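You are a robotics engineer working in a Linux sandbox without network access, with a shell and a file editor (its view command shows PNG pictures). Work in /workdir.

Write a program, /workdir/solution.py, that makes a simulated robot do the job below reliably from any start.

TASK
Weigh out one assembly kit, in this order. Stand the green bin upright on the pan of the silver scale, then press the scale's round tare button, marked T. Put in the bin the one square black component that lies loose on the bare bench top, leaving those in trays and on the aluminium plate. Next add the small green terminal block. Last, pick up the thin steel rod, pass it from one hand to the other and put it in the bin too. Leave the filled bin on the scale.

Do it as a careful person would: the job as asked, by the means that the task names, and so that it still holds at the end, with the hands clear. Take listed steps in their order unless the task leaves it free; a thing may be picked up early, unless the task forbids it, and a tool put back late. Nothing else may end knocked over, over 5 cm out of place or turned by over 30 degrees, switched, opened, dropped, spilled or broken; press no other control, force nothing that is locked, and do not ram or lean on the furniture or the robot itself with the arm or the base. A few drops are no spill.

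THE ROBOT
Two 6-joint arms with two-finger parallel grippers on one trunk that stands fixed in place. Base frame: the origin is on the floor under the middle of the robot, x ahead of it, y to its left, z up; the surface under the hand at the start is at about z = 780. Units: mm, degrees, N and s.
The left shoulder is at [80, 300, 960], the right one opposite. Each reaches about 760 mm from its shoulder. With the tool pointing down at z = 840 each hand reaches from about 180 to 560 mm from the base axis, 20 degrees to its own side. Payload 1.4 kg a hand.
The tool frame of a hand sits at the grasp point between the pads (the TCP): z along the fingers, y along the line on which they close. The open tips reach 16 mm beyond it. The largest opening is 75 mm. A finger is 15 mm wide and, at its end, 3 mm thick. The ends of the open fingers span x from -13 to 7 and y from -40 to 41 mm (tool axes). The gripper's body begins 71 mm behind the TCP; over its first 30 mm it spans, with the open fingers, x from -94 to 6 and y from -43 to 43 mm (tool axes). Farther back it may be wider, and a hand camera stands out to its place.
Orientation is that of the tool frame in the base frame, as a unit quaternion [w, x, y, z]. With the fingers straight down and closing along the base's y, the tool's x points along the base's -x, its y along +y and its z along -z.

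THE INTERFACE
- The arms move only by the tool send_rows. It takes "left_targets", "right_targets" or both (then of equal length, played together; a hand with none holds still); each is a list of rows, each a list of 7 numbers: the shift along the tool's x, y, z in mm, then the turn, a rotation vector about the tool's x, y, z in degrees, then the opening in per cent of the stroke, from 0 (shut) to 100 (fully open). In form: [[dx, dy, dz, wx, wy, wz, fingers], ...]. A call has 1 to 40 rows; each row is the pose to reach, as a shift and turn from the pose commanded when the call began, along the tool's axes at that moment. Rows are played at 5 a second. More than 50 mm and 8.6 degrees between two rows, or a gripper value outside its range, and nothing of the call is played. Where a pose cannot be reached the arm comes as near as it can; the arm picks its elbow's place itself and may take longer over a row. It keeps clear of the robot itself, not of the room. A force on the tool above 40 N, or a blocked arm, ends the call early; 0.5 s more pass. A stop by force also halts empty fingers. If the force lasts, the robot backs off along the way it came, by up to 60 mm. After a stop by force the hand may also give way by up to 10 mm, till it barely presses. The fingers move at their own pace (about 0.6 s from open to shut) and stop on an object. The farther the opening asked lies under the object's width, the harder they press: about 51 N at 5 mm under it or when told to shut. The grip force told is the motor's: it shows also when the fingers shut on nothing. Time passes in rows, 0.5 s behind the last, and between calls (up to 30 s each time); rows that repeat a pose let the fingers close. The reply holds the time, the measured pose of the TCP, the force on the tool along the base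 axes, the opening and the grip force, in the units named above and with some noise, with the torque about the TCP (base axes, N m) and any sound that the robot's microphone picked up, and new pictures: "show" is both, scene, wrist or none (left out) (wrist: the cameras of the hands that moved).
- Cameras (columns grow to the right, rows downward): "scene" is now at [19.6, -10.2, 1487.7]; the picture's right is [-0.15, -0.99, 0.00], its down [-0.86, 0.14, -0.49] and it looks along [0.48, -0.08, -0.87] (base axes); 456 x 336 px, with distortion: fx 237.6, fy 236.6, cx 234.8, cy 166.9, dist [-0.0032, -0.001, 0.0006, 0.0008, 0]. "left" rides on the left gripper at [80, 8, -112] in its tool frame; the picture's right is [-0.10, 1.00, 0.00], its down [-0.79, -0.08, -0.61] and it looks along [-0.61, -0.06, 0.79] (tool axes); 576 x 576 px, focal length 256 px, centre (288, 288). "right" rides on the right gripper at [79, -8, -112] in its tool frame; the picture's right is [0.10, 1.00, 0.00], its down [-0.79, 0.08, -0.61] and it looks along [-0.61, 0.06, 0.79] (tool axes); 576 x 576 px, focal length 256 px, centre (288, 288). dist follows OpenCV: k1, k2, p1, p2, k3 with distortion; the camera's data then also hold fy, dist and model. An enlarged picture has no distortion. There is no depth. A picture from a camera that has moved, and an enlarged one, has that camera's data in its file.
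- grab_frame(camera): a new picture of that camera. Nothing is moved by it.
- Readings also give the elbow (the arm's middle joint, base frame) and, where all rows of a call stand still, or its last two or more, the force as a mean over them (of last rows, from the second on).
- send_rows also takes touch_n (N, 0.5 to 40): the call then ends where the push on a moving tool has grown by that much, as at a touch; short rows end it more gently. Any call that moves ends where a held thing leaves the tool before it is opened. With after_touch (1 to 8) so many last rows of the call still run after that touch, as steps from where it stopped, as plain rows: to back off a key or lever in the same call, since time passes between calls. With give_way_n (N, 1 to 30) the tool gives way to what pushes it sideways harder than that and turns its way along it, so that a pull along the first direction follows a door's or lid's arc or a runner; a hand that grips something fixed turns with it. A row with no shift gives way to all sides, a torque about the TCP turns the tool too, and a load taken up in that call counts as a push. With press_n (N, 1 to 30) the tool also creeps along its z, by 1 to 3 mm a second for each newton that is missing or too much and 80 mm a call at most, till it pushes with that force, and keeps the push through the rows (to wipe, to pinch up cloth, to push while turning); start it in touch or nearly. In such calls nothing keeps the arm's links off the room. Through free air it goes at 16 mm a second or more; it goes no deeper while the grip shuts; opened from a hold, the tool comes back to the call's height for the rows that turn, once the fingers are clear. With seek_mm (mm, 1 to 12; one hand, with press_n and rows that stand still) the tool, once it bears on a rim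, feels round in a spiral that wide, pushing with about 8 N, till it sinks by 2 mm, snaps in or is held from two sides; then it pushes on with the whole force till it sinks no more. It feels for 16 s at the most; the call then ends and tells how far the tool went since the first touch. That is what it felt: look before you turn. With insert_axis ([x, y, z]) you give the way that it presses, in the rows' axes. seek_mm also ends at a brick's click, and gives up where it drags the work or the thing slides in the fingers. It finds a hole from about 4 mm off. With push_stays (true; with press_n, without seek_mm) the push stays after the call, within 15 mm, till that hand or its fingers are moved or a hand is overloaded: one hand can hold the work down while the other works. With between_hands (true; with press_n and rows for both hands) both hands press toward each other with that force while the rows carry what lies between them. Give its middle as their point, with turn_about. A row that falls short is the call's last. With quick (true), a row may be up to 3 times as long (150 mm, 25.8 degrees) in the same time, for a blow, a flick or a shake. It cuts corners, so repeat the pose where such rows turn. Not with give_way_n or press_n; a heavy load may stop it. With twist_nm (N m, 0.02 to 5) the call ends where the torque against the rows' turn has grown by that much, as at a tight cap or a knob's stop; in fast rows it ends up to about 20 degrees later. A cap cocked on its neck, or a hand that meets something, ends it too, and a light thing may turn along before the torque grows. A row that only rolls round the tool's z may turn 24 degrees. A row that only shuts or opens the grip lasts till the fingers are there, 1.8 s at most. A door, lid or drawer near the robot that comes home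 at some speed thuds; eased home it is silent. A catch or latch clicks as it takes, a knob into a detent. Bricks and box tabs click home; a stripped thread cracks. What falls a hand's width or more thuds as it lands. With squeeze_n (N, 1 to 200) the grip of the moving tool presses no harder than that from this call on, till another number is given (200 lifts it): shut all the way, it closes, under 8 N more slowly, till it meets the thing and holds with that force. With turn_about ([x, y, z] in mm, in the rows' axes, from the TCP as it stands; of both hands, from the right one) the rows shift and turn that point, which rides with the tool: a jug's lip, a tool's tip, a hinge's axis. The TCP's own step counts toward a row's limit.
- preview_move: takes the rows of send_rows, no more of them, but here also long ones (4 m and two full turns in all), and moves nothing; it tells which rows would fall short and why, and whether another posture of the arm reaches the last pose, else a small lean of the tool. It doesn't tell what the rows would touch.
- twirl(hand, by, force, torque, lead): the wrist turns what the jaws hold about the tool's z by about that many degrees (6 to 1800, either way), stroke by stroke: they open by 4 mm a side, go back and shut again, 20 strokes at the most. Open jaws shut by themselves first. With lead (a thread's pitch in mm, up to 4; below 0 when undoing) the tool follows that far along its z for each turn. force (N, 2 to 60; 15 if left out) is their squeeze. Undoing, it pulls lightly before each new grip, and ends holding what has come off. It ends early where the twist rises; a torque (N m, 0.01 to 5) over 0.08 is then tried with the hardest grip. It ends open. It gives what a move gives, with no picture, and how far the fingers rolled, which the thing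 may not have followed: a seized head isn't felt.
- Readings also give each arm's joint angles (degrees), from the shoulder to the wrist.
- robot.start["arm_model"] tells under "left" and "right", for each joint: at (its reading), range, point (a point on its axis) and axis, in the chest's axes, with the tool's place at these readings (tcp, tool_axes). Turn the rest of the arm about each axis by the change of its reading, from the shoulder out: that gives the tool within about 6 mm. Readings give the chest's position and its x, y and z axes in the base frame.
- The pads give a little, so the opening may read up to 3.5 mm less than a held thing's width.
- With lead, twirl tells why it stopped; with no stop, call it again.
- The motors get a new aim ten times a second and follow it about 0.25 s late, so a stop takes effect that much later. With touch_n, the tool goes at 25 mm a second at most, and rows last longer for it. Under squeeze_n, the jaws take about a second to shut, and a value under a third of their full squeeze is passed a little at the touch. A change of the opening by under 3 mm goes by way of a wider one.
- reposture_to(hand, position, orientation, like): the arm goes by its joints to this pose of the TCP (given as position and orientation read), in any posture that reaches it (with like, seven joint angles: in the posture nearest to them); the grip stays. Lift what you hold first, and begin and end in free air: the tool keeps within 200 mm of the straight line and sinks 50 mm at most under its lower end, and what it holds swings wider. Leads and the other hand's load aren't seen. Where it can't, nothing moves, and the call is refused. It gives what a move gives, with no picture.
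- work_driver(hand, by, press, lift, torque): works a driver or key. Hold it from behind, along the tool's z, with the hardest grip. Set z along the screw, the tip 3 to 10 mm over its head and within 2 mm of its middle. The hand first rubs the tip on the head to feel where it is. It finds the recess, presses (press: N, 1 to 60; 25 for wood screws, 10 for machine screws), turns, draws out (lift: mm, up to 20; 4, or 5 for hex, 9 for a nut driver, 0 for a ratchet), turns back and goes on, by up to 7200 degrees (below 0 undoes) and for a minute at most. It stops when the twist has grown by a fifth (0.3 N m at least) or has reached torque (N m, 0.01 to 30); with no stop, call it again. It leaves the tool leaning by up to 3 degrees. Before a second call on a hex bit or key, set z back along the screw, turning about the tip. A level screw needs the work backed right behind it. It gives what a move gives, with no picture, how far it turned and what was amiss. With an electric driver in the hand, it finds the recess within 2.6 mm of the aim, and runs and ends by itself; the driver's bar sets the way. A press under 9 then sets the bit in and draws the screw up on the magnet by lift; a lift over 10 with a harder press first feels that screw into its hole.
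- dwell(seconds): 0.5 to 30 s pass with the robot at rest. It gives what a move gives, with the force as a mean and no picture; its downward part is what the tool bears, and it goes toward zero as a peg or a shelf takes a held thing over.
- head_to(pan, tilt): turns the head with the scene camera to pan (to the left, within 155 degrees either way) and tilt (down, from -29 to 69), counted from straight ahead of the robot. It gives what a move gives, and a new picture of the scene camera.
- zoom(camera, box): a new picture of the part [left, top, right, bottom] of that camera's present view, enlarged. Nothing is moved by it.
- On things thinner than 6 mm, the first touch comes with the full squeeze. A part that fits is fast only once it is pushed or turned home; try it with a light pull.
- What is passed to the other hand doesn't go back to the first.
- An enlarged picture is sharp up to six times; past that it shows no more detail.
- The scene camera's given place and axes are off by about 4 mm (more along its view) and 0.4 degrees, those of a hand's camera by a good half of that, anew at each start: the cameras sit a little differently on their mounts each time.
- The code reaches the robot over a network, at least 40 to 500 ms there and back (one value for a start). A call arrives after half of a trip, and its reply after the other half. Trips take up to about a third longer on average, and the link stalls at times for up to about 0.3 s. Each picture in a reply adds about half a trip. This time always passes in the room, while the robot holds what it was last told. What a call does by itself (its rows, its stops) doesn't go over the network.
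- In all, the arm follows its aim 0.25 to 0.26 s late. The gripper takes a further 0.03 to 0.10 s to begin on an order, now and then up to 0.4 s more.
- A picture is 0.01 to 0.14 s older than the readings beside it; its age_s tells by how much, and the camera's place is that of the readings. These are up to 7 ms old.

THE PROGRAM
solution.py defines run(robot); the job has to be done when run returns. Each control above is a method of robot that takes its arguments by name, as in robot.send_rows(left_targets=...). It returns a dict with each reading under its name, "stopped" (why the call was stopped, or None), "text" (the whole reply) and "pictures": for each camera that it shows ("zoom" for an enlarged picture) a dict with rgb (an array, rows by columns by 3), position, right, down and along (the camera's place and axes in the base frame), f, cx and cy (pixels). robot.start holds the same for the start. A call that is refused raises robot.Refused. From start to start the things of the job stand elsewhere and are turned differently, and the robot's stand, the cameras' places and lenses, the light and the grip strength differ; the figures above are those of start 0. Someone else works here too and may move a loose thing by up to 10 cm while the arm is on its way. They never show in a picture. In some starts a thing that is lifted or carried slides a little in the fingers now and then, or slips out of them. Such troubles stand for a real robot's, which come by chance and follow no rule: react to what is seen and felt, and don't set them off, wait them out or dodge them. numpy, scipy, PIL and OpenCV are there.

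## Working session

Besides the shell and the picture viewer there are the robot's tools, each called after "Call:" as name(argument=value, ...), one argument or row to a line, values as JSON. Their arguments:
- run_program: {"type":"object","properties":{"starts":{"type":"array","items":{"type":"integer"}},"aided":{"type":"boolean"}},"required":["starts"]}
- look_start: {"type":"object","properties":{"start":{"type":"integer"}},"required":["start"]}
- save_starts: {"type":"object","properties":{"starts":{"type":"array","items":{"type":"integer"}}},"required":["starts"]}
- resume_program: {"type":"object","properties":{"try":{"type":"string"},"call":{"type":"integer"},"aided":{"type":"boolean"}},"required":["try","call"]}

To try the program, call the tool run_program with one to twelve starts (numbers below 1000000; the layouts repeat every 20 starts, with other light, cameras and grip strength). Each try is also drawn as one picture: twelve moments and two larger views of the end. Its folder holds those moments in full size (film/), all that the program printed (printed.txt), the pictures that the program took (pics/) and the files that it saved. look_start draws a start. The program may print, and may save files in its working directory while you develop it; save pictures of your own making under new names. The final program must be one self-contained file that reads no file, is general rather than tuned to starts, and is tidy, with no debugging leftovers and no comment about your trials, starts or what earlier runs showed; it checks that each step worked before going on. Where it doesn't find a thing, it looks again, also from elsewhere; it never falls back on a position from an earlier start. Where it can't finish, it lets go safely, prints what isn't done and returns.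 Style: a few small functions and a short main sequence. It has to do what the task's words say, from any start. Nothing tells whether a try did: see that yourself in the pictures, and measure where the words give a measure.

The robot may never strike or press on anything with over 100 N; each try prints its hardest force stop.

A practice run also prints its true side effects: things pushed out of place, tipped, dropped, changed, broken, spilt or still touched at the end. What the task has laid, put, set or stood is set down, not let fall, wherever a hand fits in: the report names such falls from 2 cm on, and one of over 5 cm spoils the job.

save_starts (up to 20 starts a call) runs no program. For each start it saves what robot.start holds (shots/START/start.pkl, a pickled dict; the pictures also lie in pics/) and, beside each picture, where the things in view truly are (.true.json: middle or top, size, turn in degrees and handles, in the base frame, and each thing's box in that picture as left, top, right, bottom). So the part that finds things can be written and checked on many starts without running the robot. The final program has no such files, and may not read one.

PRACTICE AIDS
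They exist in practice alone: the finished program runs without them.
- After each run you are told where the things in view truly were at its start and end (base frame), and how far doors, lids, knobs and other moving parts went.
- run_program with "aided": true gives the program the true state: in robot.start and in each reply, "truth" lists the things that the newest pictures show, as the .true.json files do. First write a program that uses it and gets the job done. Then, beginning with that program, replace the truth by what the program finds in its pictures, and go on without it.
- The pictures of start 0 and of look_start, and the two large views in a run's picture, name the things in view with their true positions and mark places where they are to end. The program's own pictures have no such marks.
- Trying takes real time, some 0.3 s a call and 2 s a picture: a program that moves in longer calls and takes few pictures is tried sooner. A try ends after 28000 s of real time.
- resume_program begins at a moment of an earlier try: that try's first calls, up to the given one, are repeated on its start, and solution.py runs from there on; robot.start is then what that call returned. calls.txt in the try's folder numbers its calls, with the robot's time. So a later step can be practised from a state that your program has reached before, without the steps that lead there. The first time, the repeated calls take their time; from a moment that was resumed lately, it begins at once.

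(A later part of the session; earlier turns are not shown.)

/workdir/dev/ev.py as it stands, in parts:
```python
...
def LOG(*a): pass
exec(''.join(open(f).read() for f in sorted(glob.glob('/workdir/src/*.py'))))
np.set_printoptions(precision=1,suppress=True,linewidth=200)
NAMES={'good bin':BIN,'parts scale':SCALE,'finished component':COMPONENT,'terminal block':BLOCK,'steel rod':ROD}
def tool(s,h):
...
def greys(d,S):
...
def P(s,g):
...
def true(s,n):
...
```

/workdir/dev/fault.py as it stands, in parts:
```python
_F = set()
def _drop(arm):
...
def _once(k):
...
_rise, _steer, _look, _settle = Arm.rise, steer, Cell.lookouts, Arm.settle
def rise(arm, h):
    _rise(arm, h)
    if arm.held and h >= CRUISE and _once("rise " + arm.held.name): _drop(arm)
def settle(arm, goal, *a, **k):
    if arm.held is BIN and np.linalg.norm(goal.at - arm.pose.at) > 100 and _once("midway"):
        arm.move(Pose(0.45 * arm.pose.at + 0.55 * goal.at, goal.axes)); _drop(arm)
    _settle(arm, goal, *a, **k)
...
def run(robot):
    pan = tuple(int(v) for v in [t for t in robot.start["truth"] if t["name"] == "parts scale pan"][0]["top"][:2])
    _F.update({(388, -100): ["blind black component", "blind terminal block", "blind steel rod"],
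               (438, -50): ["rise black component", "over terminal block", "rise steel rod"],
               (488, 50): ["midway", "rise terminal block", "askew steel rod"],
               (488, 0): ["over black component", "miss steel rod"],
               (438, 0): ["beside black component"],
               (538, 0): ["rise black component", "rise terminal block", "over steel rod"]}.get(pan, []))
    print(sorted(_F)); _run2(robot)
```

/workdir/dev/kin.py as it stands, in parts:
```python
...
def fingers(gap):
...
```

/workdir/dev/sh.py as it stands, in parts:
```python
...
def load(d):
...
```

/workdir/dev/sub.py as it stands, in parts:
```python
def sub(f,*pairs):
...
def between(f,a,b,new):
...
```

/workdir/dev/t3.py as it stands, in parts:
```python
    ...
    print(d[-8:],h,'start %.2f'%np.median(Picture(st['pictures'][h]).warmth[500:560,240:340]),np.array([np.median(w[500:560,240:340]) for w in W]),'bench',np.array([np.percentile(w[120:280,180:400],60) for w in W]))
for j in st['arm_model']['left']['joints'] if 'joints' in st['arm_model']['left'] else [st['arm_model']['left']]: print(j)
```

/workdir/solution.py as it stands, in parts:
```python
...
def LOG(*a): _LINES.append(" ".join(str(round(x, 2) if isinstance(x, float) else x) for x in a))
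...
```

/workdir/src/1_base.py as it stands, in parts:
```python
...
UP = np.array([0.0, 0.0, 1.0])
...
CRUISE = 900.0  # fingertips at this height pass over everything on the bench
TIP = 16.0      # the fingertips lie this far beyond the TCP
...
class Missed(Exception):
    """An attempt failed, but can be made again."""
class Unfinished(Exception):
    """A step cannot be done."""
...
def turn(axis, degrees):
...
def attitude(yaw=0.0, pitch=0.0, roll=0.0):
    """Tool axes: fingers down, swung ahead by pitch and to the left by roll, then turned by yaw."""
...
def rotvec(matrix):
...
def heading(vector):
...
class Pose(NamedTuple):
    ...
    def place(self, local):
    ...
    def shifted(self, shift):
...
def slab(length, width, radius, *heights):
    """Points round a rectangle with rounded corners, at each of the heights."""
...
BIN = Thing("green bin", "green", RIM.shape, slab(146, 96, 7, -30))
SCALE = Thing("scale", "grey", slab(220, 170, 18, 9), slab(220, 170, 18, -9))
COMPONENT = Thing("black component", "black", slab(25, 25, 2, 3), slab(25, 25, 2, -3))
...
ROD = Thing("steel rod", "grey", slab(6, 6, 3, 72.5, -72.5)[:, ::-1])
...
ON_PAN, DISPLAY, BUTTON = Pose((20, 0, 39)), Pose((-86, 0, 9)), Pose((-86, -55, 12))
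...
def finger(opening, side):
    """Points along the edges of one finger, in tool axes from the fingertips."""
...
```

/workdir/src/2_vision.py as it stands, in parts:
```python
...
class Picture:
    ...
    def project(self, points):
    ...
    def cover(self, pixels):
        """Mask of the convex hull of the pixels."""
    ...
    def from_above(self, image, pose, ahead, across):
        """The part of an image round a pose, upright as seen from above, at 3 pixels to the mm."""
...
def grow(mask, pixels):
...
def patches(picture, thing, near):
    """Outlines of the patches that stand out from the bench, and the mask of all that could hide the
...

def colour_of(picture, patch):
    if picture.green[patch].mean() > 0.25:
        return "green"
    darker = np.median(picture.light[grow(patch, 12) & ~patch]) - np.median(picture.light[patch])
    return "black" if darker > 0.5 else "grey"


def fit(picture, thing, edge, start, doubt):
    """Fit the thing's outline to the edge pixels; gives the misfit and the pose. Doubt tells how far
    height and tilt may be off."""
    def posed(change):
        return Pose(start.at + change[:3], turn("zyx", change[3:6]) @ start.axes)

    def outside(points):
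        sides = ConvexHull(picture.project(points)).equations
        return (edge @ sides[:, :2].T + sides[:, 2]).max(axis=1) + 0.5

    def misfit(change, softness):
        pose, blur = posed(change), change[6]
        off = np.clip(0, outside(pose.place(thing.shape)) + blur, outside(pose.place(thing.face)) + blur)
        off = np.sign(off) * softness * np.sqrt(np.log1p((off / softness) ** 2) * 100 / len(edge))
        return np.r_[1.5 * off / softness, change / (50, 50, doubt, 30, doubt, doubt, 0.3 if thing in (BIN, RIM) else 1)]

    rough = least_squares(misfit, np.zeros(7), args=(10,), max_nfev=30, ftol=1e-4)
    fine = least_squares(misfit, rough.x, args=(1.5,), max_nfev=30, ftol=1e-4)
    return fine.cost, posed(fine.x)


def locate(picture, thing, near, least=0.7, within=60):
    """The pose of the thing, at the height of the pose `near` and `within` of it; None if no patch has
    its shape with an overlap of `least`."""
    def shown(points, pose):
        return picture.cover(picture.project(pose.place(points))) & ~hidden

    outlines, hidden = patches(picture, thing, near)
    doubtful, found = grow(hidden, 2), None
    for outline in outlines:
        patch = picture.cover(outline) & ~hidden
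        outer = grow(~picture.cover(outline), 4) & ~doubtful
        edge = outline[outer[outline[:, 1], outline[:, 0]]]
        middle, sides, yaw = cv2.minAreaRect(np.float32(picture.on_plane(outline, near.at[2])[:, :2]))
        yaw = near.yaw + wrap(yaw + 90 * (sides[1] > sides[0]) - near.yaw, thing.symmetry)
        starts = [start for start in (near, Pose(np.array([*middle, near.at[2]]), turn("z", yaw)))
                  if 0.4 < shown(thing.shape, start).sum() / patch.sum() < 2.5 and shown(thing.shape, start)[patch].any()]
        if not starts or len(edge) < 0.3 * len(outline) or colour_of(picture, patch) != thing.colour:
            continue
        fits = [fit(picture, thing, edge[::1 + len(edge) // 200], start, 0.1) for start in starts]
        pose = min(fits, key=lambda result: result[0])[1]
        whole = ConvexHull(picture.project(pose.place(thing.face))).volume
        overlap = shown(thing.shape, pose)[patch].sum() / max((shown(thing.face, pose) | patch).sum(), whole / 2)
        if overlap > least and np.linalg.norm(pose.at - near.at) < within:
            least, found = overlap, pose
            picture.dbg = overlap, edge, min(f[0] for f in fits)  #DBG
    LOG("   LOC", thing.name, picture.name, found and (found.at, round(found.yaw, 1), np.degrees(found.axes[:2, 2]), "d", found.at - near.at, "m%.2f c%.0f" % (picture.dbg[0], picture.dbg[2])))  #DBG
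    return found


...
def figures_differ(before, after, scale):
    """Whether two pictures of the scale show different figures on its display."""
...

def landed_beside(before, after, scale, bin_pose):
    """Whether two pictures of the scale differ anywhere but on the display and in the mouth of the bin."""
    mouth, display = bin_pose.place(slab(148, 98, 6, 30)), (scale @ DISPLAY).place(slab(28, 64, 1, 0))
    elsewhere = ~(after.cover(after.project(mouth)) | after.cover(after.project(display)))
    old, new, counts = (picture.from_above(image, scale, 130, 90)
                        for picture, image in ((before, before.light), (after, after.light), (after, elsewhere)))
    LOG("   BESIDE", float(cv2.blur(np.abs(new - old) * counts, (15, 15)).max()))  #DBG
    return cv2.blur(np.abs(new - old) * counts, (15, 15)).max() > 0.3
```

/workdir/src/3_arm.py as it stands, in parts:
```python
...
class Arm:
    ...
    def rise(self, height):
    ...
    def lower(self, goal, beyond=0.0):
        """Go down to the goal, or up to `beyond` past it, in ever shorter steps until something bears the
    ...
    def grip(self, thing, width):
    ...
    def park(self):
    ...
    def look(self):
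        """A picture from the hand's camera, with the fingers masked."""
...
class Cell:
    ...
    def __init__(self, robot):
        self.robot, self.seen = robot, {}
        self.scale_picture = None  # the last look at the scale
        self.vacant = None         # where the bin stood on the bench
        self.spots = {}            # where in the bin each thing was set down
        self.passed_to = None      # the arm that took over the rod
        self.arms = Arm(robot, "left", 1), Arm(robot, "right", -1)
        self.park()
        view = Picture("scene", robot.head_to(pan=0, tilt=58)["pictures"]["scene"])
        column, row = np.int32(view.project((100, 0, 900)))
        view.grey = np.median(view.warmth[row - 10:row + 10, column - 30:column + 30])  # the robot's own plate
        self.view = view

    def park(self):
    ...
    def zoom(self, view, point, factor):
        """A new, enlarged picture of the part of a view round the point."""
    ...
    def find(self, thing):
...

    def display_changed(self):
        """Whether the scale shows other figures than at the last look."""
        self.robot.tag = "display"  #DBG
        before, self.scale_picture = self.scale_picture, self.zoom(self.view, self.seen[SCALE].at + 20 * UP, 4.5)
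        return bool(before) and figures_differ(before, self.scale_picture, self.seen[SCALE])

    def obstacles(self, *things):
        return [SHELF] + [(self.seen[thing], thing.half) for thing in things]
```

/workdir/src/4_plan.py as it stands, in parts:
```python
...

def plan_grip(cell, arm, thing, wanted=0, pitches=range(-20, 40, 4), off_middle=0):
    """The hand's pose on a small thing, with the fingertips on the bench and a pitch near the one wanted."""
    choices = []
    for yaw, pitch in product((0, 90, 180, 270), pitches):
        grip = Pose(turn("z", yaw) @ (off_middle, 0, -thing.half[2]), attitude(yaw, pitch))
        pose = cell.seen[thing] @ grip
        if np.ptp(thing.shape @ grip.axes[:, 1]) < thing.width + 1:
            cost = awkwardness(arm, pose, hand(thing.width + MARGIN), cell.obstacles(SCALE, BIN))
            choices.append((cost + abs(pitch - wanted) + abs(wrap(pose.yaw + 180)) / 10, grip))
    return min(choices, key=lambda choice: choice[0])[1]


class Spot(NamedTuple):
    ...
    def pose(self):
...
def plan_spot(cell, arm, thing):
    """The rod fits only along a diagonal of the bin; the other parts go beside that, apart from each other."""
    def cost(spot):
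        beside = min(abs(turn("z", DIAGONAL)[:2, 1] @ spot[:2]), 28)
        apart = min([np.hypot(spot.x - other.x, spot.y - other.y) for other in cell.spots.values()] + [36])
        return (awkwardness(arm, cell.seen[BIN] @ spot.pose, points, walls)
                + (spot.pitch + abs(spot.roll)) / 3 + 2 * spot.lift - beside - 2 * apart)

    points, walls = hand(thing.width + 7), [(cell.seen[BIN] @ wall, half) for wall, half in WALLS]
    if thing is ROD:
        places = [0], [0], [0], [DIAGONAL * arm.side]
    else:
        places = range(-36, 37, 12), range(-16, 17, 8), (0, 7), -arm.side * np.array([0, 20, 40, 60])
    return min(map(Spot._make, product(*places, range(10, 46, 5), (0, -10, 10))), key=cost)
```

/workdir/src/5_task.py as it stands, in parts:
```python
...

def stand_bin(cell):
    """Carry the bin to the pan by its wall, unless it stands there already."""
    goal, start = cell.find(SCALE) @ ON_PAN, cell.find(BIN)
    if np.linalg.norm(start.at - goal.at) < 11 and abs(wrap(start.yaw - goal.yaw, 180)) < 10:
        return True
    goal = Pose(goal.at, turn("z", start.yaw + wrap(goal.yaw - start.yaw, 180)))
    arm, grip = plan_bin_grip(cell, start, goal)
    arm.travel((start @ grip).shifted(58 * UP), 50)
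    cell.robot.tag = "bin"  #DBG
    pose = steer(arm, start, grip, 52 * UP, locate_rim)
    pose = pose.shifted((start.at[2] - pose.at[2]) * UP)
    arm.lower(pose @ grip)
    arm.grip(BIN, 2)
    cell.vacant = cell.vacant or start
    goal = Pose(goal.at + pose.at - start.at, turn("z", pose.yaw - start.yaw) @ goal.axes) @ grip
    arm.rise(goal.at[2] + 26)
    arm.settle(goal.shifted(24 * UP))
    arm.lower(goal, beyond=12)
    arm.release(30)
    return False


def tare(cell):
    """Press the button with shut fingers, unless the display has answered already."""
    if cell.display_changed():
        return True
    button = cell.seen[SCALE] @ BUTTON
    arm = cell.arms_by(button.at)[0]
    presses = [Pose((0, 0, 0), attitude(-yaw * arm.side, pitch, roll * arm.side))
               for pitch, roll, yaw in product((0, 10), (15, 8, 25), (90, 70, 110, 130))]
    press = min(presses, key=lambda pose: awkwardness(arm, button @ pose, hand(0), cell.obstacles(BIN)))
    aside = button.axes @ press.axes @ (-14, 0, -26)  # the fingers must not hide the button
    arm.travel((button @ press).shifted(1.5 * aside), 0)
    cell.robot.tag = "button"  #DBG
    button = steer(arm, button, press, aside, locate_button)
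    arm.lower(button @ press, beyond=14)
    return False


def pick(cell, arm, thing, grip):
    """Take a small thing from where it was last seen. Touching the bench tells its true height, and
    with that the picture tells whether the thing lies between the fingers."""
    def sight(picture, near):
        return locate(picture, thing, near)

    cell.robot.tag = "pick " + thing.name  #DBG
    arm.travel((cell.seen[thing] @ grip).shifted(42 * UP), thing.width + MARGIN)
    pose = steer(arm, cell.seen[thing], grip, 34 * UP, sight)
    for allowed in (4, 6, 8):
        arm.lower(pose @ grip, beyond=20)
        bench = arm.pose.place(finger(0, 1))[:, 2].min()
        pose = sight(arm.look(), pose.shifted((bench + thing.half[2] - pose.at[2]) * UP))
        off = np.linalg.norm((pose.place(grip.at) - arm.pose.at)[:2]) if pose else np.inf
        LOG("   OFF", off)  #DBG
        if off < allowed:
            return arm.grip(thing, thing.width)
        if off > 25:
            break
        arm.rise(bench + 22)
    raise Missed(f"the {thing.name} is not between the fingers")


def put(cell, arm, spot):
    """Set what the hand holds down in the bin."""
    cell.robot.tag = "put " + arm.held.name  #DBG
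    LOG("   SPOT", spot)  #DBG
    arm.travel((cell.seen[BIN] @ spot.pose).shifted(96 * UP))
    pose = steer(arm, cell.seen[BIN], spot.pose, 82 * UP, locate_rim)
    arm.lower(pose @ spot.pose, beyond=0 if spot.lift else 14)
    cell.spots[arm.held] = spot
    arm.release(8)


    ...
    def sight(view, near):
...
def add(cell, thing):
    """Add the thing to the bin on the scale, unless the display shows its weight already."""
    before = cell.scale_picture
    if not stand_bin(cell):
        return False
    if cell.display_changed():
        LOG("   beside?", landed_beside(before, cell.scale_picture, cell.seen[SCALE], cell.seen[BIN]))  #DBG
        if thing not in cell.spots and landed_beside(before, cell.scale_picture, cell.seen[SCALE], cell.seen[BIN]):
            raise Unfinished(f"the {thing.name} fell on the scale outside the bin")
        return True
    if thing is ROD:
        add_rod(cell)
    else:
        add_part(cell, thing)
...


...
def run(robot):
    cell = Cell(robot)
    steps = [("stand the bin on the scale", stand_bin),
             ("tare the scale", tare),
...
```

```bash
cd /workdir; awk '/LOWERED/{n++} n>=2' runs/011_start9/log.txt | awk '1;/PIC 16 /{exit}' | grep -v -E "PIC|scale scene" | cut -c1-125; cd dev; python3 v.py 011/9:12 011/9:15 011/9:26 011/28:26:component 011/45:36 011/45:37  && echo ok
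```

```text
   LOWERED 2 [ 4.1 -1.8  2.8] 14.41
l 45.1 aim [433.9  52.1 823.8] err [ 8.9 -2.   7.5] [-0.8 -2.1  0.2] F [ 0.5 -0.7  2.4] gap 2.4  
l 46.8 aim [433.9  52.1 823.8] err [ 4.7 -0.1  4.4] [-0.  -1.1  0.1] F [-2.   1.5  1.2] gap 32.4  
l 48.8 aim [438.6  52.  900. ] err [ 0.2  1.6 -9.4] [0.7 0.8 0.1] F [-0.2 -0.1 -1.1] gap 32.4  
l 49.9 aim [438.4  50.4 909.4] err [ 0.4  1.8 -6.9] [0.7 0.7 0.1] F [ 5.3 -1.6 -1.8] gap 32.4  
l 51.0 aim [438.2  50.2 906.9] err [ 1.   1.5 -4.6] [0.6 0.6 0.1] F [ 3.9 -2.3  0.2] gap 32.4  
l 55.1 aim [270. 430. 980.] err [-0.9 -1.4 -2.7] [0.2 0.1 0. ] F [-2.1 -1.3 -3.5] gap 32.4  
STEP stand_bin
   LOC green bin scene (array([454.7,  -3.9, 810. ]), np.float64(0.3), array([-0., -0.]), 'd', array([  54.6, -206.4,    0. ]
   LOC green bin scene (array([439.9,  -6.1, 828. ]), np.float64(0.5), array([-0.,  0.]), 'd', array([-14.8,  -2.1,   0. ]), 
STEP tare
r 62.2 aim [322.7 -34.7 900. ] err [-1.9 -2.   1. ] [ 0.6  0.1 -0.5] F [-5.2 -7.3 -1.7] gap 0.0  
   TRUE good bin [397.0, 35.0, 828.0] -84.0 0
r 63.9 aim [322.7 -34.7 838.8] err [0.4 2.5 4.7] [ 1.  -0.2 -0.4] F [-0.4 -0.6  2.2] gap 0.0  
r 65.0 aim [322.3 -37.1 834.1] err [-0.4  1.4  2.3] [ 0.7  0.2 -0.6] F [-2.4 -4.2  0.7] gap 0.0  
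r 66.1 aim [323.1 -36.1 836.4] err [-0.3  1.1  0.2] [ 0.7  0.4 -0.5] F [-0.3  0.4  1.1] gap 0.0  
   LOC button -6.0 2.0 0.96
r 68.0 aim [320.4 -40.8 826. ] err [-0.1  1.7  0.7] [ 0.5  0.4 -0.4] F [2.7 3.4 0.6] gap 0.0  
   LOC button 0.67 -0.33 0.96
r 69.7 aim [320.9 -41.7 825.5] err [-0.2  1.1  0.3] [ 0.3  0.5 -0.3] F [2.4 4.3 0.1] gap 0.0  
r 71.0 aim [327.7 -55.1 815.1] err [-2.1  0.8 -2.7] [-0.3  0.3  0. ] F [0.5 3.  0.9] gap 0.0  
   TRUE good bin [401.0, 35.0, 828.0] -82.0 0
r 72.0 aim [329.6 -54.8 811.1] err [-1.1  0.1 -0.5] [-0.2  0.3 -0.1] F [-0.3  1.5  0.5] gap 0.0  
r 73.2 aim [328.6 -54.1 807.1] err [0.4 0.9 3.1] [ 0.2 -0.1 -0.2] F [2.5 2.8 0.5] gap 0.0  
r 74.3 aim [328.6 -54.1 803.1] err [1.1 2.5 5.2] [ 0.5 -0.2 -0.2] F [ 0.3 -0.7  1.6] gap 0.0  
r 75.4 aim [326.5 -56.5 799.1] err [1.  2.2 3.5] [ 0.7 -0.4 -0.1] F [-1.9 -2.3  2.4] gap 0.0  
r 76.5 aim [326.5 -56.2 795.1] err [0.3 1.2 3.8] [ 0.5 -0.4 -0.1] F [-2.5 -1.7  1.8] gap 0.0 ['heard: click'] 
r 77.6 aim [327.2 -55.2 791.1] err [-0.2 -0.4  6.6] [ 0.2 -0.2 -0.1] F [-3.7 -3.5  4.9] gap 0.0  
r 78.7 aim [327.2 -55.2 787.1] err [-0.4 -0.1 10.3] [ 0.2 -0.2 -0.1] F [-3.2 -3.6  5.9] gap 0.0  
r 79.8 aim [327.2 -55.2 783.1] err [ 0.1 -0.6 14.1] [-0.1 -0.6 -0.1] F [-2.3 -1.4  7.6] gap 0.0  
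   LOWERED 3 [-0.2 -1.8 -3.8] 14.13
r 80.9 aim [327.2 -55.2 790.3] err [ 0.3 -0.7  7.5] [-0.1 -0.6 -0.1] F [-3.  -3.7  5.1] gap 0.0  
   TRUE parts scale tare button [334.0, -55.0, 799.0] None None
r 83.4 aim [327.5 -55.9 900. ] err [-0.6 -2.9 -5.6] [-0.9  0.6  0. ] F [ 0.9  2.6 -1.6] gap 0.0  
r 84.5 aim [328.  -53.  905.6] err [-0.3 -2.9 -5.1] [-1.1  0.7  0.2] F [-0.7 -1.4 -2.4] gap 0.0  
r 88.8 aim [ 270. -430.  980.] err [-1.2  0.9 -2.3] [-0.3  0.2 -0. ] F [-3.6  4.1 -4.4] gap 0.0  
STEP tare
   DISPLAY 0.59
STEP add black component
ok
```

View /workdir/dev/m.png

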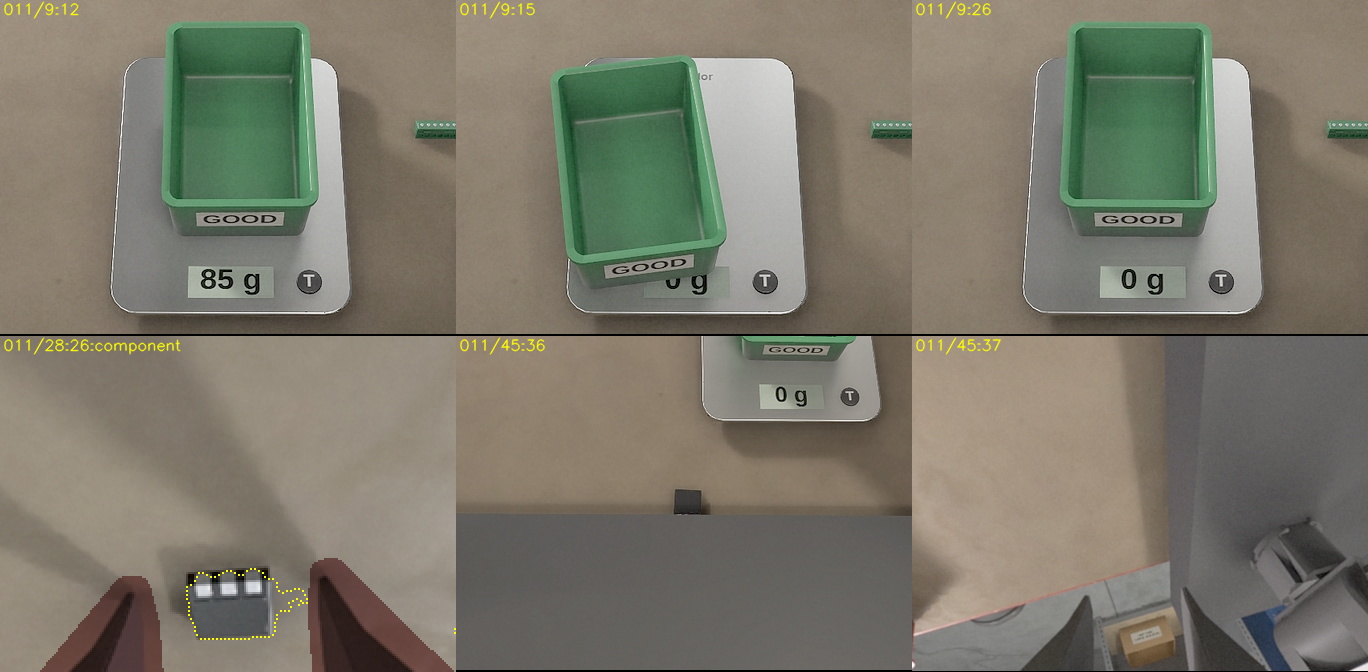

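```bash
cd /workdir/dev; cat > t11.py <<'E'
from ev import *
st=pickle.load(open('/workdir/shots/0/start.pkl','rb'))
m=st['arm_model']['left']
for j in (m['joints'] if 'joints' in m else m): print(j)
d='/workdir/runs/011_start28'; S=load(d); g=greys(d,S); s=S[26]; p=P(s,g)
o,h=patches(p,COMPONENT,true(s,'finished component'))
for c in o:
    patch=p.cover(c)&~h
    if patch[250,280]: print(np.median(p.light[grow(patch,12)&~patch])-np.percentile(p.light[patch],[50,25]),np.median(p.light[grow(patch,12)&~patch])-np.median(p.light[patch]), np.percentile(p.warmth[grow(patch,40)&~grow(patch,4)&~h],[1,10,50,90])*100)
E
python3 t11.py; grep -n -E "zoom|grab" ../runs/011_start45/calls.txt | sed -n '29,33p' | cut -c1-100
```

```text
at
range
point
axis
slides
tcp
tool_axes
[0.4 0.5] 0.41113234 [22.  24.4 27.3 30.2]
86:86 98.7 s grab_frame
90:90 105.7 s zoom
91:91 106.1 s zoom
92:92 106.5 s zoom
93:93 106.9 s zoom
```

```bash
cd /workdir/dev; cat > ik.py <<'E'
from ev import *
st=pickle.load(open('/workdir/shots/0/start.pkl','rb'))
def fk(h,q):
    m=st['arm_model'][h]; p=np.array(m['tcp'],float); A=np.array(m['tool_axes']).T
    for a0,pt,ax,qq in list(zip(m['at'],m['point'],m['axis'],q))[::-1]:
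        R=Rotation.from_rotvec(np.array(ax)*(qq-a0),degrees=True).as_matrix(); p=R@(p-pt)+pt; A=R@A
    return Pose(p+[0,0,960]+TIP*A[:,2],A)
def ik(h,pose):
    m=st['arm_model'][h]; q0=np.array(m['at'],float); q0[0]=heading(pose.at-[60,300 if h=='left' else -300,0])
    def r(q):
        p=fk(h,np.insert(q,2,0)); return np.r_[p.at-pose.at,3*rotvec(p.axes@pose.axes.T)]
    s=least_squares(r,np.delete(q0,2)); return s.x,s.cost
if __name__=='__main__':
    print(st['arm_model']['left']['range'])
    for xy in((185,0),(160,60),(160,120),(185,200),(200,300)):
        for yaw,pitch in((0,-20),(0,-40),(-40,-40),(30,-40)):
            print(xy,yaw,pitch,*[ik('left',Pose(np.array([*xy,z]),attitude(yaw,pitch)))[0].round() for z in(780,900)])
E
python3 ik.py; grep "PIC 30 " ../runs/011_start45/log.txt
```

```text
[[-148.0, 173.0], [-88.0, 118.0], [0.0, 0.0], [2.0, 175.0], [-88.0, 88.0], [2.0, 178.0], [-118.0, 118.0]]
(185, 0) 0 -20 [-127. -119.   86.  200.  106. -129.] [-127.  -97.   74.  191.  106. -129.]
(185, 0) 0 -40 [47. 57. 83. 70. 62. 40.] [47. 44. 77. 89. 62. 40.]
(185, 0) -40 -40 [-121.  -90.   14.  221.  102. -165.] [-122.  -77.   14.  209.  103. -164.]
(185, 0) 30 -40 [-139. -131.   99.  197.  127. -114.] [-139. -110.   93.  183.  127. -114.]
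(160, 60) 0 -20 [-130. -127.  107.  187.  105. -132.] [-130. -104.   96.  175.  105. -132.]
(160, 60) 0 -40 [-136. -128.   90.  187.  116. -144.] [44. 32. 98. 82. 64. 36.]
(160, 60) -40 -40 [57. 58. 82. 78. 79. 13.] [-123.  -98.   58.  182.  101. -166.]
(160, 60) 30 -40 [-144. -139.  115.  185.  126. -121.] [ 35.  16. 119.  64.  54.  59.]
(160, 120) 0 -20 [-139. -132.  119.  178.  103. -140.] [ 41.   8. 117.  70.  77.  40.]
(160, 120) 0 -40 [-144. -134.  102.  178.  112. -151.] [ 36.  25. 109.  80.  68.  29.]
(160, 120) -40 -40 [ 52.  50. 100.  70.  82.   9.] [52. 35. 95. 90. 82.  9.]
(160, 120) 30 -40 [-156. -142.  121.  175.  121. -133.] [ 24.  12. 125.  69.  58.  47.]
(185, 200) 0 -20 [ 24.  22. 134.  43.  82.  22.] [ 24.   4. 122.  72.  82.  22.]
(185, 200) 0 -40 [ 20.  42. 117.  59.  77.  16.] [ 20.  23. 112.  83.  77.  16.]
(185, 200) -40 -40 [ 39.  45. 112.  64.  90.  -1.] [ 39.  27. 107.  86.  90.  -1.]
(185, 200) 30 -40 [  5.  36. 128.  50.  68.  29.] [  5.  15. 123.  76.  68.  29.]
(200, 300) 0 -20 [ -0.  21. 135.  44.  90.   0.] [ -0.   4. 123.  73.  90.   0.]
(200, 300) 0 -40 [ -0.  42. 118.  61.  90.   0.] [ -0.  23. 113.  84.  90.   0.]
(200, 300) -40 -40 [ 21.  39. 123.  56. 102. -15.] [ 21.  20. 118.  81. 102. -15.]
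(200, 300) 30 -40 [-16.  40. 121.  58.  81.  11.] [-16.  21. 115.  82.  81.  11.]
   PIC 30 call 90 find scale scene
```

```bash
cd /workdir/dev && python3 - <<'E'
from sub import *
B,V,A,P,T=['/workdir/src/'+n for n in('1_base.py','2_vision.py','3_arm.py','4_plan.py','5_task.py')]
between(V,'def colour_of','def fit(','''def has_colour(picture, patch, colour):
    darker = np.median(picture.light[grow(patch, 12) & ~patch]) - np.percentile(picture.light[patch], 25)
    return (picture.green[patch].mean() > 0.25) == (colour == "green") and (colour != "black" or darker > 0.25)


''')
sub(V,'colour_of(picture, patch) != thing.colour','not has_colour(picture, patch, thing.colour)')
between(V,'def landed_beside',None,'''def landed_beside(before, after, scale, bin_pose):
    """Whether two pictures of the scale differ anywhere but on the display and in the bin."""
    outlines = bin_pose.place(BIN.shape), (scale @ DISPLAY).place(slab(24, 60, 1, 0))
    elsewhere = ~grow(np.any([after.cover(after.project(outline)) for outline in outlines], axis=0), 5)
    old, new = (picture.from_above(picture.light, scale, 130, 90) for picture in (before, after))
    change = cv2.blur(np.abs(new - old) * after.from_above(elsewhere, scale, 130, 90), (15, 15))
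    LOG("   BESIDE", float(change.max()))  #DBG
    return change.max() > 0.35


''')
between(A,'    def display_changed','    def obstacles','''    def read_scale(self):
        """A new picture of the scale, with its display."""
        self.robot.tag = "display"  #DBG
        self.readings.append(self.zoom(self.view, self.seen[SCALE].at + 20 * UP, 4.5))
        return self.readings[-1]

''')
between(A,'        self.scale_picture = None','        self.arms = ','''        self.readings = []     # pictures of the scale, the first with its pan empty
        self.vacant = None     # where the bin stood on the bench
        self.taken = set()     # the things that have been picked up
        self.spots = {}        # where in the bin each of them was set down
        self.passed_to = None  # the arm that took over the rod
''')
sub(P,'pitches=range(-20, 40, 4)','pitches=range(-40, 40, 4)')
sub(T,'def stand_bin(cell):','def stand_bin(cell, allowed=20):','start.at - goal.at) < 11','start.at - goal.at) < allowed','on the scale", stand_bin)','on the scale", stand_bin, 11)',
'''cell.find(BIN)
''','''cell.find(BIN)
    if not cell.readings:
        cell.read_scale()
        cell.vacant = start
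''','    cell.vacant = cell.vacant or start\n','',
'''    """Press the button with shut fingers, unless the display has answered already."""
    if cell.display_changed():
        return True
''','''    """Press the button with shut fingers. With the bin still in place, the display must read zero again."""
    if not stand_bin(cell):
        return False
''','''beyond=14)
    return False
''','''beyond=14)
    arm.park()
    return stand_bin(cell) and not figures_differ(cell.readings[0], cell.read_scale(), cell.seen[SCALE])
''')
between(T,'    for allowed in (4, 6, 8):','def put(','''    for allowed in (4, 6, 8):
        arm.lower(pose @ grip, beyond=20)
        bench = arm.pose.place(finger(0, 1))[:, 2].min()
        pose = sight(arm.look(), pose.shifted((bench + thing.half[2] - pose.at[2]) * UP)) or pose
        off = np.linalg.norm((pose.place(grip.at) - arm.pose.at)[:2])
        LOG("   OFF", off)  #DBG
        if off < allowed:
            arm.grip(thing, thing.width)
            cell.taken.add(thing)
            return
        if off > 25:
            break
        arm.rise(bench + 22)
    raise Missed(f"the {thing.name} is not between the fingers")


''')
between(T,'    before = cell.scale_picture','    if thing is ROD:\n        add_rod','''    if not stand_bin(cell):
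        return False
    pictures = cell.readings[-1], cell.read_scale()
    if thing in cell.taken and figures_differ(*pictures, cell.seen[SCALE]):
        LOG("   beside?", landed_beside(*pictures, cell.seen[SCALE], cell.seen[BIN]))  #DBG
        if thing not in cell.spots and landed_beside(*pictures, cell.seen[SCALE], cell.seen[BIN]):
            raise Unfinished(f"the {thing.name} fell on the scale outside the bin")
        return True
''')
sub('fault.py','''    _rise(arm, h)
''','''    _rise(arm, h)
    for k in [k for k in _F if arm.held and h >= CRUISE and k.startswith("leave " + arm.held.name)]:
        _F.remove(k); x, y, w = eval(k.split("@")[1]); arm.put_back = Pose(np.array([x, y, arm.put_back.at[2]]), turn("z", w) @ arm.put_back.axes); raise Missed("FAULT")
    if arm.held is ROD and h >= CRUISE and _once("taker"): _drop(arm)
''')
between('fault.py','    _F.update(','    print(sorted','''    _F.update({(388, -100): ["blind terminal block", "blind steel rod", "leave black component@185,20,-20"],
               (438, -50): ["leave black component@200,110,-40", "blind steel rod", "blind terminal block"],
               (438, 0): ["beside black component"],
               (488, 0): ["beside terminal block"],
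               (538, 0): ["rise black component", "rise terminal block", "rise steel rod"]}.get(pan, []))
''')
E
./build.sh; cat fault.py >> ../solution.py; ./lg.sh 011_start20 130 | grep -v -E "scale scene|bin scene" | awk '/FAULT drop steel/,0' | head -30
```

```text
818 solution.py
FAULT drop steel rod
 TRUE steel rod [314.0 -274.0 783.0] 91.0 148
MISSED the steel rod slipped out of the fingers
STEP add steel rod
 #84 DISPLAY 1.0
 #85 LOC steel rod scene [322.9 -269.4 783. ] 0.7 d [3.6 -53.1 -0. ] m0.90 c6
 #86 LOC steel rod scene [322.9 -269.4 783. ] 0.8 d [0. -0.1 -0. ] m0.93 c8
 #87 LOC steel rod right [319.9 -275.2 783. ] 1.7 d [-3.1 -5.8 0. ] m0.90 c9
 #88 LOC steel rod right [318.6 -276.9 783. ] 1.4 d [-1.2 -1.6 0. ] m0.93 c10
 LOWERED 3 [0.1 -0.2 -0.8] 13.5
 #89 LOC steel rod right [321.6 -275.6 782.6] 1.6 d [3. 1.3 0. ] m0.91 c12
 OFF 3.21
 TRUE steel rod [314.0 -276.0 783.0] 91.0 154
 TRUE steel rod [314.0 -262.0 817.0] 93.0 105
 #90
 #91 LOC raised [310.8 -258.7 819.3] 1.4051248633070346 d [-9.2 1.3 -0.7]
 #92
 #93 LOC raised [310.8 -257.2 820.1] 1.3746150230885006 d [-0. 1.5 0.8]
 #94 SPOT Spotx=0 y=0 lift=0 yaw=-30 pitch=20 roll=0
 TRUE steel rod [312.0 -259.0 885.0] 90.0 103
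 TRUE steel rod [450.0 -56.0 907.0] -116.0 69
 #95 LOC rim [442.2 -45.7 828.7] 1.1 [2. 1.5] d [-9. 4.6 0.7] [5 6 6 7 8 9 67 108 116 118 129 160]
 TRUE steel rod [443.0 -46.0 879.0] -110.0 67
 #96 LOC rim [442.4 -45.9 829.6] 1.2 [2.3 0.9] d [-0.9 -1. 0.9] [7 7 7 8 62 67 85 97 112 114 121 145]
 TRUE steel rod [447.0 -50.0 898.0] -117.0 68
 TRUE steel rod [444.0 -48.0 811.0] -115.0 68
 LOWERED 2 [-0.7 0.9 -1.4] 12.55
 TRUE good bin [443.0 -57.0 828.0] -89.0 0
 TRUE finished component [407.0 -57.0 805.0] -91.0 0
 TRUE terminal block [502.0 -58.0 807.0] -76.0 90
```

Call:
run_program(
  starts=[45,20,9,26,28],
  aided=true,
)

```text
start 45: the program crashed; ended at 6 s after 3 calls; force stops 0; side effects: none; picture: runs/012_start45/film.png
truly, at the start (base frame, mm): good bin middle [350.0, 100.0, 810.0], turned -90.0 degrees; parts scale pan top [388.0, -100.0, 798.0], turned -90.0 degrees; parts scale tare button middle [284.0, -155.0, 799.0], slid to -0.0 (shut 0.0, open 2.0); finished component middle [210.0, 60.0, 783.0], turned -90.0 degrees; terminal block middle [420.0, -260.0, 787.0], turned -90.0 degrees; steel rod middle [260.0, -270.0, 783.0], turned -90.0 degrees; parts scale middle [370.0, -100.0, 789.0], turned -90.0 degrees; reject bin middle [560.0, 290.0, 810.0], turned -90.0 degrees; batch card middle [435.0, -385.0, 780.0], turned -87.0 degrees
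truly, at the end (base frame, mm): good bin middle [350.0, 100.0, 810.0], turned -90.0 degrees; parts scale pan top [388.0, -100.0, 798.0], turned -90.0 degrees; parts scale tare button middle [284.0, -155.0, 799.0], slid to -0.0 (shut 0.0, open 2.0); finished component middle [210.0, 60.0, 783.0], turned -90.0 degrees; terminal block middle [420.0, -260.0, 787.0], turned -90.0 degrees; steel rod middle [260.0, -270.0, 783.0], turned -90.0 degrees; batch card middle [435.0, -385.0, 780.0], turned -87.0 degrees; finished component middle [558.0, -525.0, 807.0], turned -89.0 degrees; finished component middle [515.0, -591.0, 790.0], turned -89.0 degrees; upper front blister tray middle [536.0, -591.0, 805.0], turned -90.0 degrees; reject bin middle [560.0, 290.0, 810.0], turned -90.0 degrees; blister tray middle [536.0, -591.0, 788.0], turned -90.0 degrees; finished component middle [558.0, -591.0, 807.0], turned -88.0 degrees; finished component middle [601.0, -525.0, 807.0], turned -90.0 degrees; parts scale middle [370.0, -100.0, 789.0], turned -90.0 degrees; second near bristle tips middle [664.0, -388.0, 927.0], slid to -0.0 (shut 0.0, open 28.0)
truly, parts that move: parts scale tare button slides from 0 (shut) to 2 (open) mm: -0 at the start, -0 to -0 on the way, -0 at the end; second near bristle tips slides from 0 (shut) to 28 (open) mm: -0 at the start, -0 to -0 on the way, -0 at the end
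['blind steel rod', 'blind terminal block', 'leave black component@185,20,-20']
Traceback (most recent call last):
  File "solution.py", line 857, in run
    print(sorted(_F)); _run2(robot)
                       ~~~~~^^^^^^^
  File "solution.py", line 815, in run
    try: _run(Spy(robot))
         ~~~~^^^^^^^^^^^^
  File "solution.py", line 782, in run
    insist(step, cell, *args)
    ~~~~~~^^^^^^^^^^^^^^^^^^^
  File "solution.py", line 761, in insist
    LOG("STEP", step.__name__, *[getattr(a, "name", None) or a.__name__ for a in args])  #DBG
                                                             ^^^^^^^^^^
AttributeError: 'int' object has no attribute '__name__'. Did you mean: '__ne__'?

start 20: the program crashed; ended at 6 s after 3 calls; force stops 0; side effects: none; picture: runs/012_start20/film.png
truly, at the start (base frame, mm): good bin middle [400.0, 150.0, 810.0], turned -90.0 degrees; parts scale pan top [438.0, -50.0, 798.0], turned -90.0 degrees; parts scale tare button middle [334.0, -105.0, 799.0], slid to -0.0 (shut 0.0, open 2.0); finished component middle [260.0, 110.0, 783.0], turned -90.0 degrees; terminal block middle [470.0, -210.0, 787.0], turned -90.0 degrees; steel rod middle [310.0, -220.0, 783.0], turned -90.0 degrees; parts scale middle [420.0, -50.0, 789.0], turned -90.0 degrees; reject bin middle [610.0, 340.0, 810.0], turned -90.0 degrees; batch card middle [485.0, -335.0, 780.0], turned -87.0 degrees
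truly, at the end (base frame, mm): good bin middle [400.0, 150.0, 810.0], turned -90.0 degrees; parts scale pan top [438.0, -50.0, 798.0], turned -90.0 degrees; parts scale tare button middle [334.0, -105.0, 799.0], slid to -0.0 (shut 0.0, open 2.0); finished component middle [260.0, 110.0, 783.0], turned -90.0 degrees; terminal block middle [470.0, -210.0, 787.0], turned -90.0 degrees; steel rod middle [310.0, -220.0, 783.0], turned -90.0 degrees; batch card middle [485.0, -335.0, 780.0], turned -87.0 degrees; finished component middle [565.0, -541.0, 790.0], turned -89.0 degrees; upper front blister tray middle [586.0, -541.0, 805.0], turned -90.0 degrees; finished component middle [608.0, -475.0, 807.0], turned -89.0 degrees; blister tray middle [586.0, -541.0, 788.0], turned -90.0 degrees; finished component middle [608.0, -541.0, 807.0], turned -88.0 degrees; reject bin middle [610.0, 340.0, 810.0], turned -90.0 degrees; finished component middle [651.0, -475.0, 807.0], turned -90.0 degrees; hex key middle [475.0, -740.0, 782.0], turned -75.0 degrees; finished component middle [651.0, -508.0, 807.0], turned -89.0 degrees
truly, parts that move: parts scale tare button slides from 0 (shut) to 2 (open) mm: -0 at the start, -0 to -0 on the way, -0 at the end
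['blind steel rod', 'blind terminal block', 'leave black component@200,110,-40']
Traceback (most recent call last):
  File "solution.py", line 857, in run
    print(sorted(_F)); _run2(robot)
                       ~~~~~^^^^^^^
  File "solution.py", line 815, in run
    try: _run(Spy(robot))
         ~~~~^^^^^^^^^^^^
  File "solution.py", line 782, in run
    insist(step, cell, *args)
    ~~~~~~^^^^^^^^^^^^^^^^^^^
  File "solution.py", line 761, in insist
    LOG("STEP", step.__name__, *[getattr(a, "name", None) or a.__name__ for a in args])  #DBG
                                                             ^^^^^^^^^^
AttributeError: 'int' object has no attribute '__name__'. Did you mean: '__ne__'?

start 9: the program crashed; ended at 9 s after 6 calls; force stops 0; side effects: none; picture: runs/012_start9/film.png
truly, at the start (base frame, mm): good bin middle [400.0, 200.0, 810.0], turned -90.0 degrees; parts scale pan top [438.0, 0.0, 798.0], turned -90.0 degrees; parts scale tare button middle [334.0, -55.0, 799.0], slid to -0.0 (shut 0.0, open 2.0); finished component middle [260.0, 160.0, 783.0], turned -90.0 degrees; terminal block middle [470.0, -160.0, 787.0], turned -90.0 degrees; steel rod middle [310.0, -170.0, 783.0], turned -90.0 degrees; batch card middle [485.0, -285.0, 780.0], turned -87.0 degrees; finished component middle [565.0, -491.0, 790.0], turned -89.0 degrees; upper front blister tray middle [587.0, -491.0, 805.0], turned -90.0 degrees; blister tray middle [587.0, -491.0, 788.0], turned -90.0 degrees; finished component middle [608.0, -491.0, 807.0], turned -88.0 degrees; second near bristle tuft middle [714.0, -288.0, 895.0], turned to -0.0 degrees (shut 0.0, open 50.0); parts scale middle [420.0, 0.0, 789.0], turned -90.0 degrees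; second near bristle tips middle [714.0, -288.0, 927.0], slid to -0.0 (shut 0.0, open 28.0); first near bristle tuft middle [714.0, -256.0, 895.0], turned to 0.0 degrees (shut 0.0, open 50.0); first near bristle tips middle [714.0, -256.0, 927.0], slid to -0.0 (shut 0.0, open 28.0)
truly, at the end (base frame, mm): good bin middle [400.0, 200.0, 810.0], turned -90.0 degrees; parts scale pan top [438.0, 0.0, 798.0], turned -90.0 degrees; parts scale tare button middle [334.0, -55.0, 799.0], slid to -0.0 (shut 0.0, open 2.0); finished component middle [260.0, 160.0, 783.0], turned -90.0 degrees; terminal block middle [470.0, -160.0, 787.0], turned -90.0 degrees; steel rod middle [310.0, -170.0, 783.0], turned -90.0 degrees; batch card middle [485.0, -285.0, 780.0], turned -87.0 degrees; finished component middle [565.0, -491.0, 790.0], turned -89.0 degrees; upper front blister tray middle [587.0, -491.0, 805.0], turned -90.0 degrees; blister tray middle [587.0, -491.0, 788.0], turned -90.0 degrees; finished component middle [608.0, -425.0, 807.0], turned -89.0 degrees; finished component middle [608.0, -491.0, 807.0], turned -88.0 degrees; hex key middle [475.0, -690.0, 782.0], turned -75.0 degrees; reject bin middle [610.0, 390.0, 810.0], turned -90.0 degrees; finished component middle [651.0, -425.0, 807.0], turned -90.0 degrees; finished component middle [651.0, -458.0, 807.0], turned -89.0 degrees
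truly, parts that move: parts scale tare button slides from 0 (shut) to 2 (open) mm: -0 at the start, -0 to -0 on the way, -0 at the end; second near bristle tuft turns from 0 (shut) to 50 (open) degrees: -0 at the start, -0 to -0 on the way, -0 at the end; second near bristle tips slides from 0 (shut) to 28 (open) mm: -0 at the start, -0 to -0 on the way, -0 at the end; first near bristle tuft turns from 0 (shut) to 50 (open) degrees: 0 at the start, 0 to 0 on the way, 0 at the end; first near bristle tips slides from 0 (shut) to 28 (open) mm: -0 at the start, -0 to -0 on the way, -0 at the end
['beside black component']
Traceback (most recent call last):
  File "solution.py", line 857, in run
    print(sorted(_F)); _run2(robot)
                       ~~~~~^^^^^^^
  File "solution.py", line 815, in run
    try: _run(Spy(robot))
         ~~~~^^^^^^^^^^^^
  File "solution.py", line 782, in run
    insist(step, cell, *args)
    ~~~~~~^^^^^^^^^^^^^^^^^^^
  File "solution.py", line 761, in insist
    LOG("STEP", step.__name__, *[getattr(a, "name", None) or a.__name__ for a in args])  #DBG
                                                             ^^^^^^^^^^
AttributeError: 'int' object has no attribute '__name__'. Did you mean: '__ne__'?

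start 26: the program crashed; ended at 8 s after 5 calls; force stops 0; side effects: none; picture: runs/012_start26/film.png
truly, at the start (base frame, mm): good bin middle [450.0, 200.0, 810.0], turned -90.0 degrees; parts scale pan top [488.0, 0.0, 798.0], turned -90.0 degrees; parts scale tare button middle [384.0, -55.0, 799.0], slid to -0.0 (shut 0.0, open 2.0); finished component middle [310.0, 160.0, 783.0], turned -90.0 degrees; terminal block middle [520.0, -160.0, 787.0], turned -90.0 degrees; steel rod middle [360.0, -170.0, 783.0], turned -90.0 degrees; batch card middle [535.0, -285.0, 780.0], turned -87.0 degrees; finished component middle [615.0, -491.0, 790.0], turned -89.0 degrees; upper front blister tray middle [637.0, -491.0, 805.0], turned -90.0 degrees; blister tray middle [637.0, -491.0, 788.0], turned -90.0 degrees; parts scale middle [470.0, 0.0, 789.0], turned -90.0 degrees; finished component middle [701.0, -425.0, 807.0], turned -90.0 degrees; second near bristle tuft middle [764.0, -288.0, 895.0], turned to -0.0 degrees (shut 0.0, open 50.0); first near bristle tuft middle [764.0, -256.0, 895.0], turned to 0.0 degrees (shut 0.0, open 50.0); second near bristle tips middle [764.0, -288.0, 927.0], slid to -0.0 (shut 0.0, open 28.0); first near bristle tips middle [764.0, -256.0, 927.0], slid to -0.0 (shut 0.0, open 28.0)
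truly, at the end (base frame, mm): good bin middle [450.0, 200.0, 810.0], turned -90.0 degrees; parts scale pan top [488.0, 0.0, 798.0], turned -90.0 degrees; parts scale tare button middle [384.0, -55.0, 799.0], slid to -0.0 (shut 0.0, open 2.0); finished component middle [310.0, 160.0, 783.0], turned -90.0 degrees; terminal block middle [520.0, -160.0, 787.0], turned -90.0 degrees; steel rod middle [360.0, -170.0, 783.0], turned -90.0 degrees; batch card middle [535.0, -285.0, 780.0], turned -87.0 degrees; finished component middle [615.0, -491.0, 790.0], turned -89.0 degrees; upper front blister tray middle [637.0, -491.0, 805.0], turned -90.0 degrees; hex key middle [525.0, -690.0, 782.0], turned -75.0 degrees; blister tray middle [637.0, -491.0, 788.0], turned -90.0 degrees; finished component middle [658.0, -425.0, 807.0], turned -89.0 degrees; finished component middle [658.0, -491.0, 807.0], turned -88.0 degrees; reject bin middle [660.0, 390.0, 810.0], turned -90.0 degrees
truly, parts that move: parts scale tare button slides from 0 (shut) to 2 (open) mm: -0 at the start, -0 to -0 on the way, -0 at the end; second near bristle tuft turns from 0 (shut) to 50 (open) degrees: -0 at the start, -0 to -0 on the way, -0 at the end; first near bristle tuft turns from 0 (shut) to 50 (open) degrees: 0 at the start, 0 to 0 on the way, 0 at the end; second near bristle tips slides from 0 (shut) to 28 (open) mm: -0 at the start, -0 to -0 on the way, -0 at the end; first near bristle tips slides from 0 (shut) to 28 (open) mm: -0 at the start, -0 to -0 on the way, -0 at the end
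['beside terminal block']
Traceback (most recent call last):
  File "solution.py", line 857, in run
    print(sorted(_F)); _run2(robot)
                       ~~~~~^^^^^^^
  File "solution.py", line 815, in run
    try: _run(Spy(robot))
         ~~~~^^^^^^^^^^^^
  File "solution.py", line 782, in run
    insist(step, cell, *args)
    ~~~~~~^^^^^^^^^^^^^^^^^^^
  File "solution.py", line 761, in insist
    LOG("STEP", step.__name__, *[getattr(a, "name", None) or a.__name__ for a in args])  #DBG
                                                             ^^^^^^^^^^
AttributeError: 'int' object has no attribute '__name__'. Did you mean: '__ne__'?

start 28: the program crashed; ended at 6 s after 5 calls; force stops 0; side effects: none; picture: runs/012_start28/film.png
truly, at the start (base frame, mm): good bin middle [500.0, 200.0, 810.0], turned -90.0 degrees; parts scale pan top [538.0, 0.0, 798.0], turned -90.0 degrees; parts scale tare button middle [434.0, -55.0, 799.0], slid to -0.0 (shut 0.0, open 2.0); finished component middle [360.0, 160.0, 783.0], turned -90.0 degrees; terminal block middle [570.0, -160.0, 787.0], turned -90.0 degrees; steel rod middle [410.0, -170.0, 783.0], turned -90.0 degrees; batch card middle [585.0, -285.0, 780.0], turned -87.0 degrees; parts scale middle [520.0, 0.0, 789.0], turned -90.0 degrees; upper front blister tray middle [687.0, -491.0, 805.0], turned -90.0 degrees; blister tray middle [687.0, -491.0, 788.0], turned -90.0 degrees; second near bristle tuft middle [814.0, -288.0, 895.0], turned to -0.0 degrees (shut 0.0, open 50.0); first near bristle tuft middle [814.0, -256.0, 895.0], turned to 0.0 degrees (shut 0.0, open 50.0); second near bristle tips middle [814.0, -288.0, 927.0], slid to -0.0 (shut 0.0, open 28.0); first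 near bristle tips middle [814.0, -256.0, 927.0], slid to -0.0 (shut 0.0, open 28.0); finished component middle [751.0, -524.0, 807.0], turned -91.0 degrees; first left bristle tuft middle [833.0, -231.0, 896.0], turned to 0.0 degrees (shut 0.0, open 50.0)
truly, at the end (base frame, mm): good bin middle [500.0, 200.0, 810.0], turned -90.0 degrees; parts scale pan top [538.0, 0.0, 798.0], turned -90.0 degrees; parts scale tare button middle [434.0, -55.0, 799.0], slid to -0.0 (shut 0.0, open 2.0); finished component middle [360.0, 160.0, 783.0], turned -90.0 degrees; terminal block middle [570.0, -160.0, 787.0], turned -90.0 degrees; steel rod middle [410.0, -170.0, 783.0], turned -90.0 degrees; batch card middle [585.0, -285.0, 780.0], turned -87.0 degrees
truly, parts that move: parts scale tare button slides from 0 (shut) to 2 (open) mm: -0 at the start, -0 to -0 on the way, -0 at the end; second near bristle tuft turns from 0 (shut) to 50 (open) degrees: -0 at the start, -0 to -0 on the way, -0 at the end; first near bristle tuft turns from 0 (shut) to 50 (open) degrees: 0 at the start, 0 to 0 on the way, 0 at the end; second near bristle tips slides from 0 (shut) to 28 (open) mm: -0 at the start, -0 to -0 on the way, -0 at the end; first near bristle tips slides from 0 (shut) to 28 (open) mm: -0 at the start, -0 to -0 on the way, -0 at the end; first left bristle tuft turns from 0 (shut) to 50 (open) degrees: 0 at the start, 0 to 0 on the way, 0 at the end; first left bristle tips slides from 0 (shut) to 28 (open) mm: -0 at the start, -0 to -0 on the way, -0 at the end
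['rise black component', 'rise steel rod', 'rise terminal block']
Traceback (most recent call last):
  File "solution.py", line 857, in run
    print(sorted(_F)); _run2(robot)
                       ~~~~~^^^^^^^
  File "solution.py", line 815, in run
    try: _run(Spy(robot))
         ~~~~^^^^^^^^^^^^
  File "solution.py", line 782, in run
    insist(step, cell, *args)
    ~~~~~~^^^^^^^^^^^^^^^^^^^
  File "solution.py", line 761, in insist
    LOG("STEP", step.__name__, *[getattr(a, "name", None) or a.__name__ for a in args])  #DBG
                                                             ^^^^^^^^^^
AttributeError: 'int' object has no attribute '__name__'. Did you mean: '__ne__'?
```

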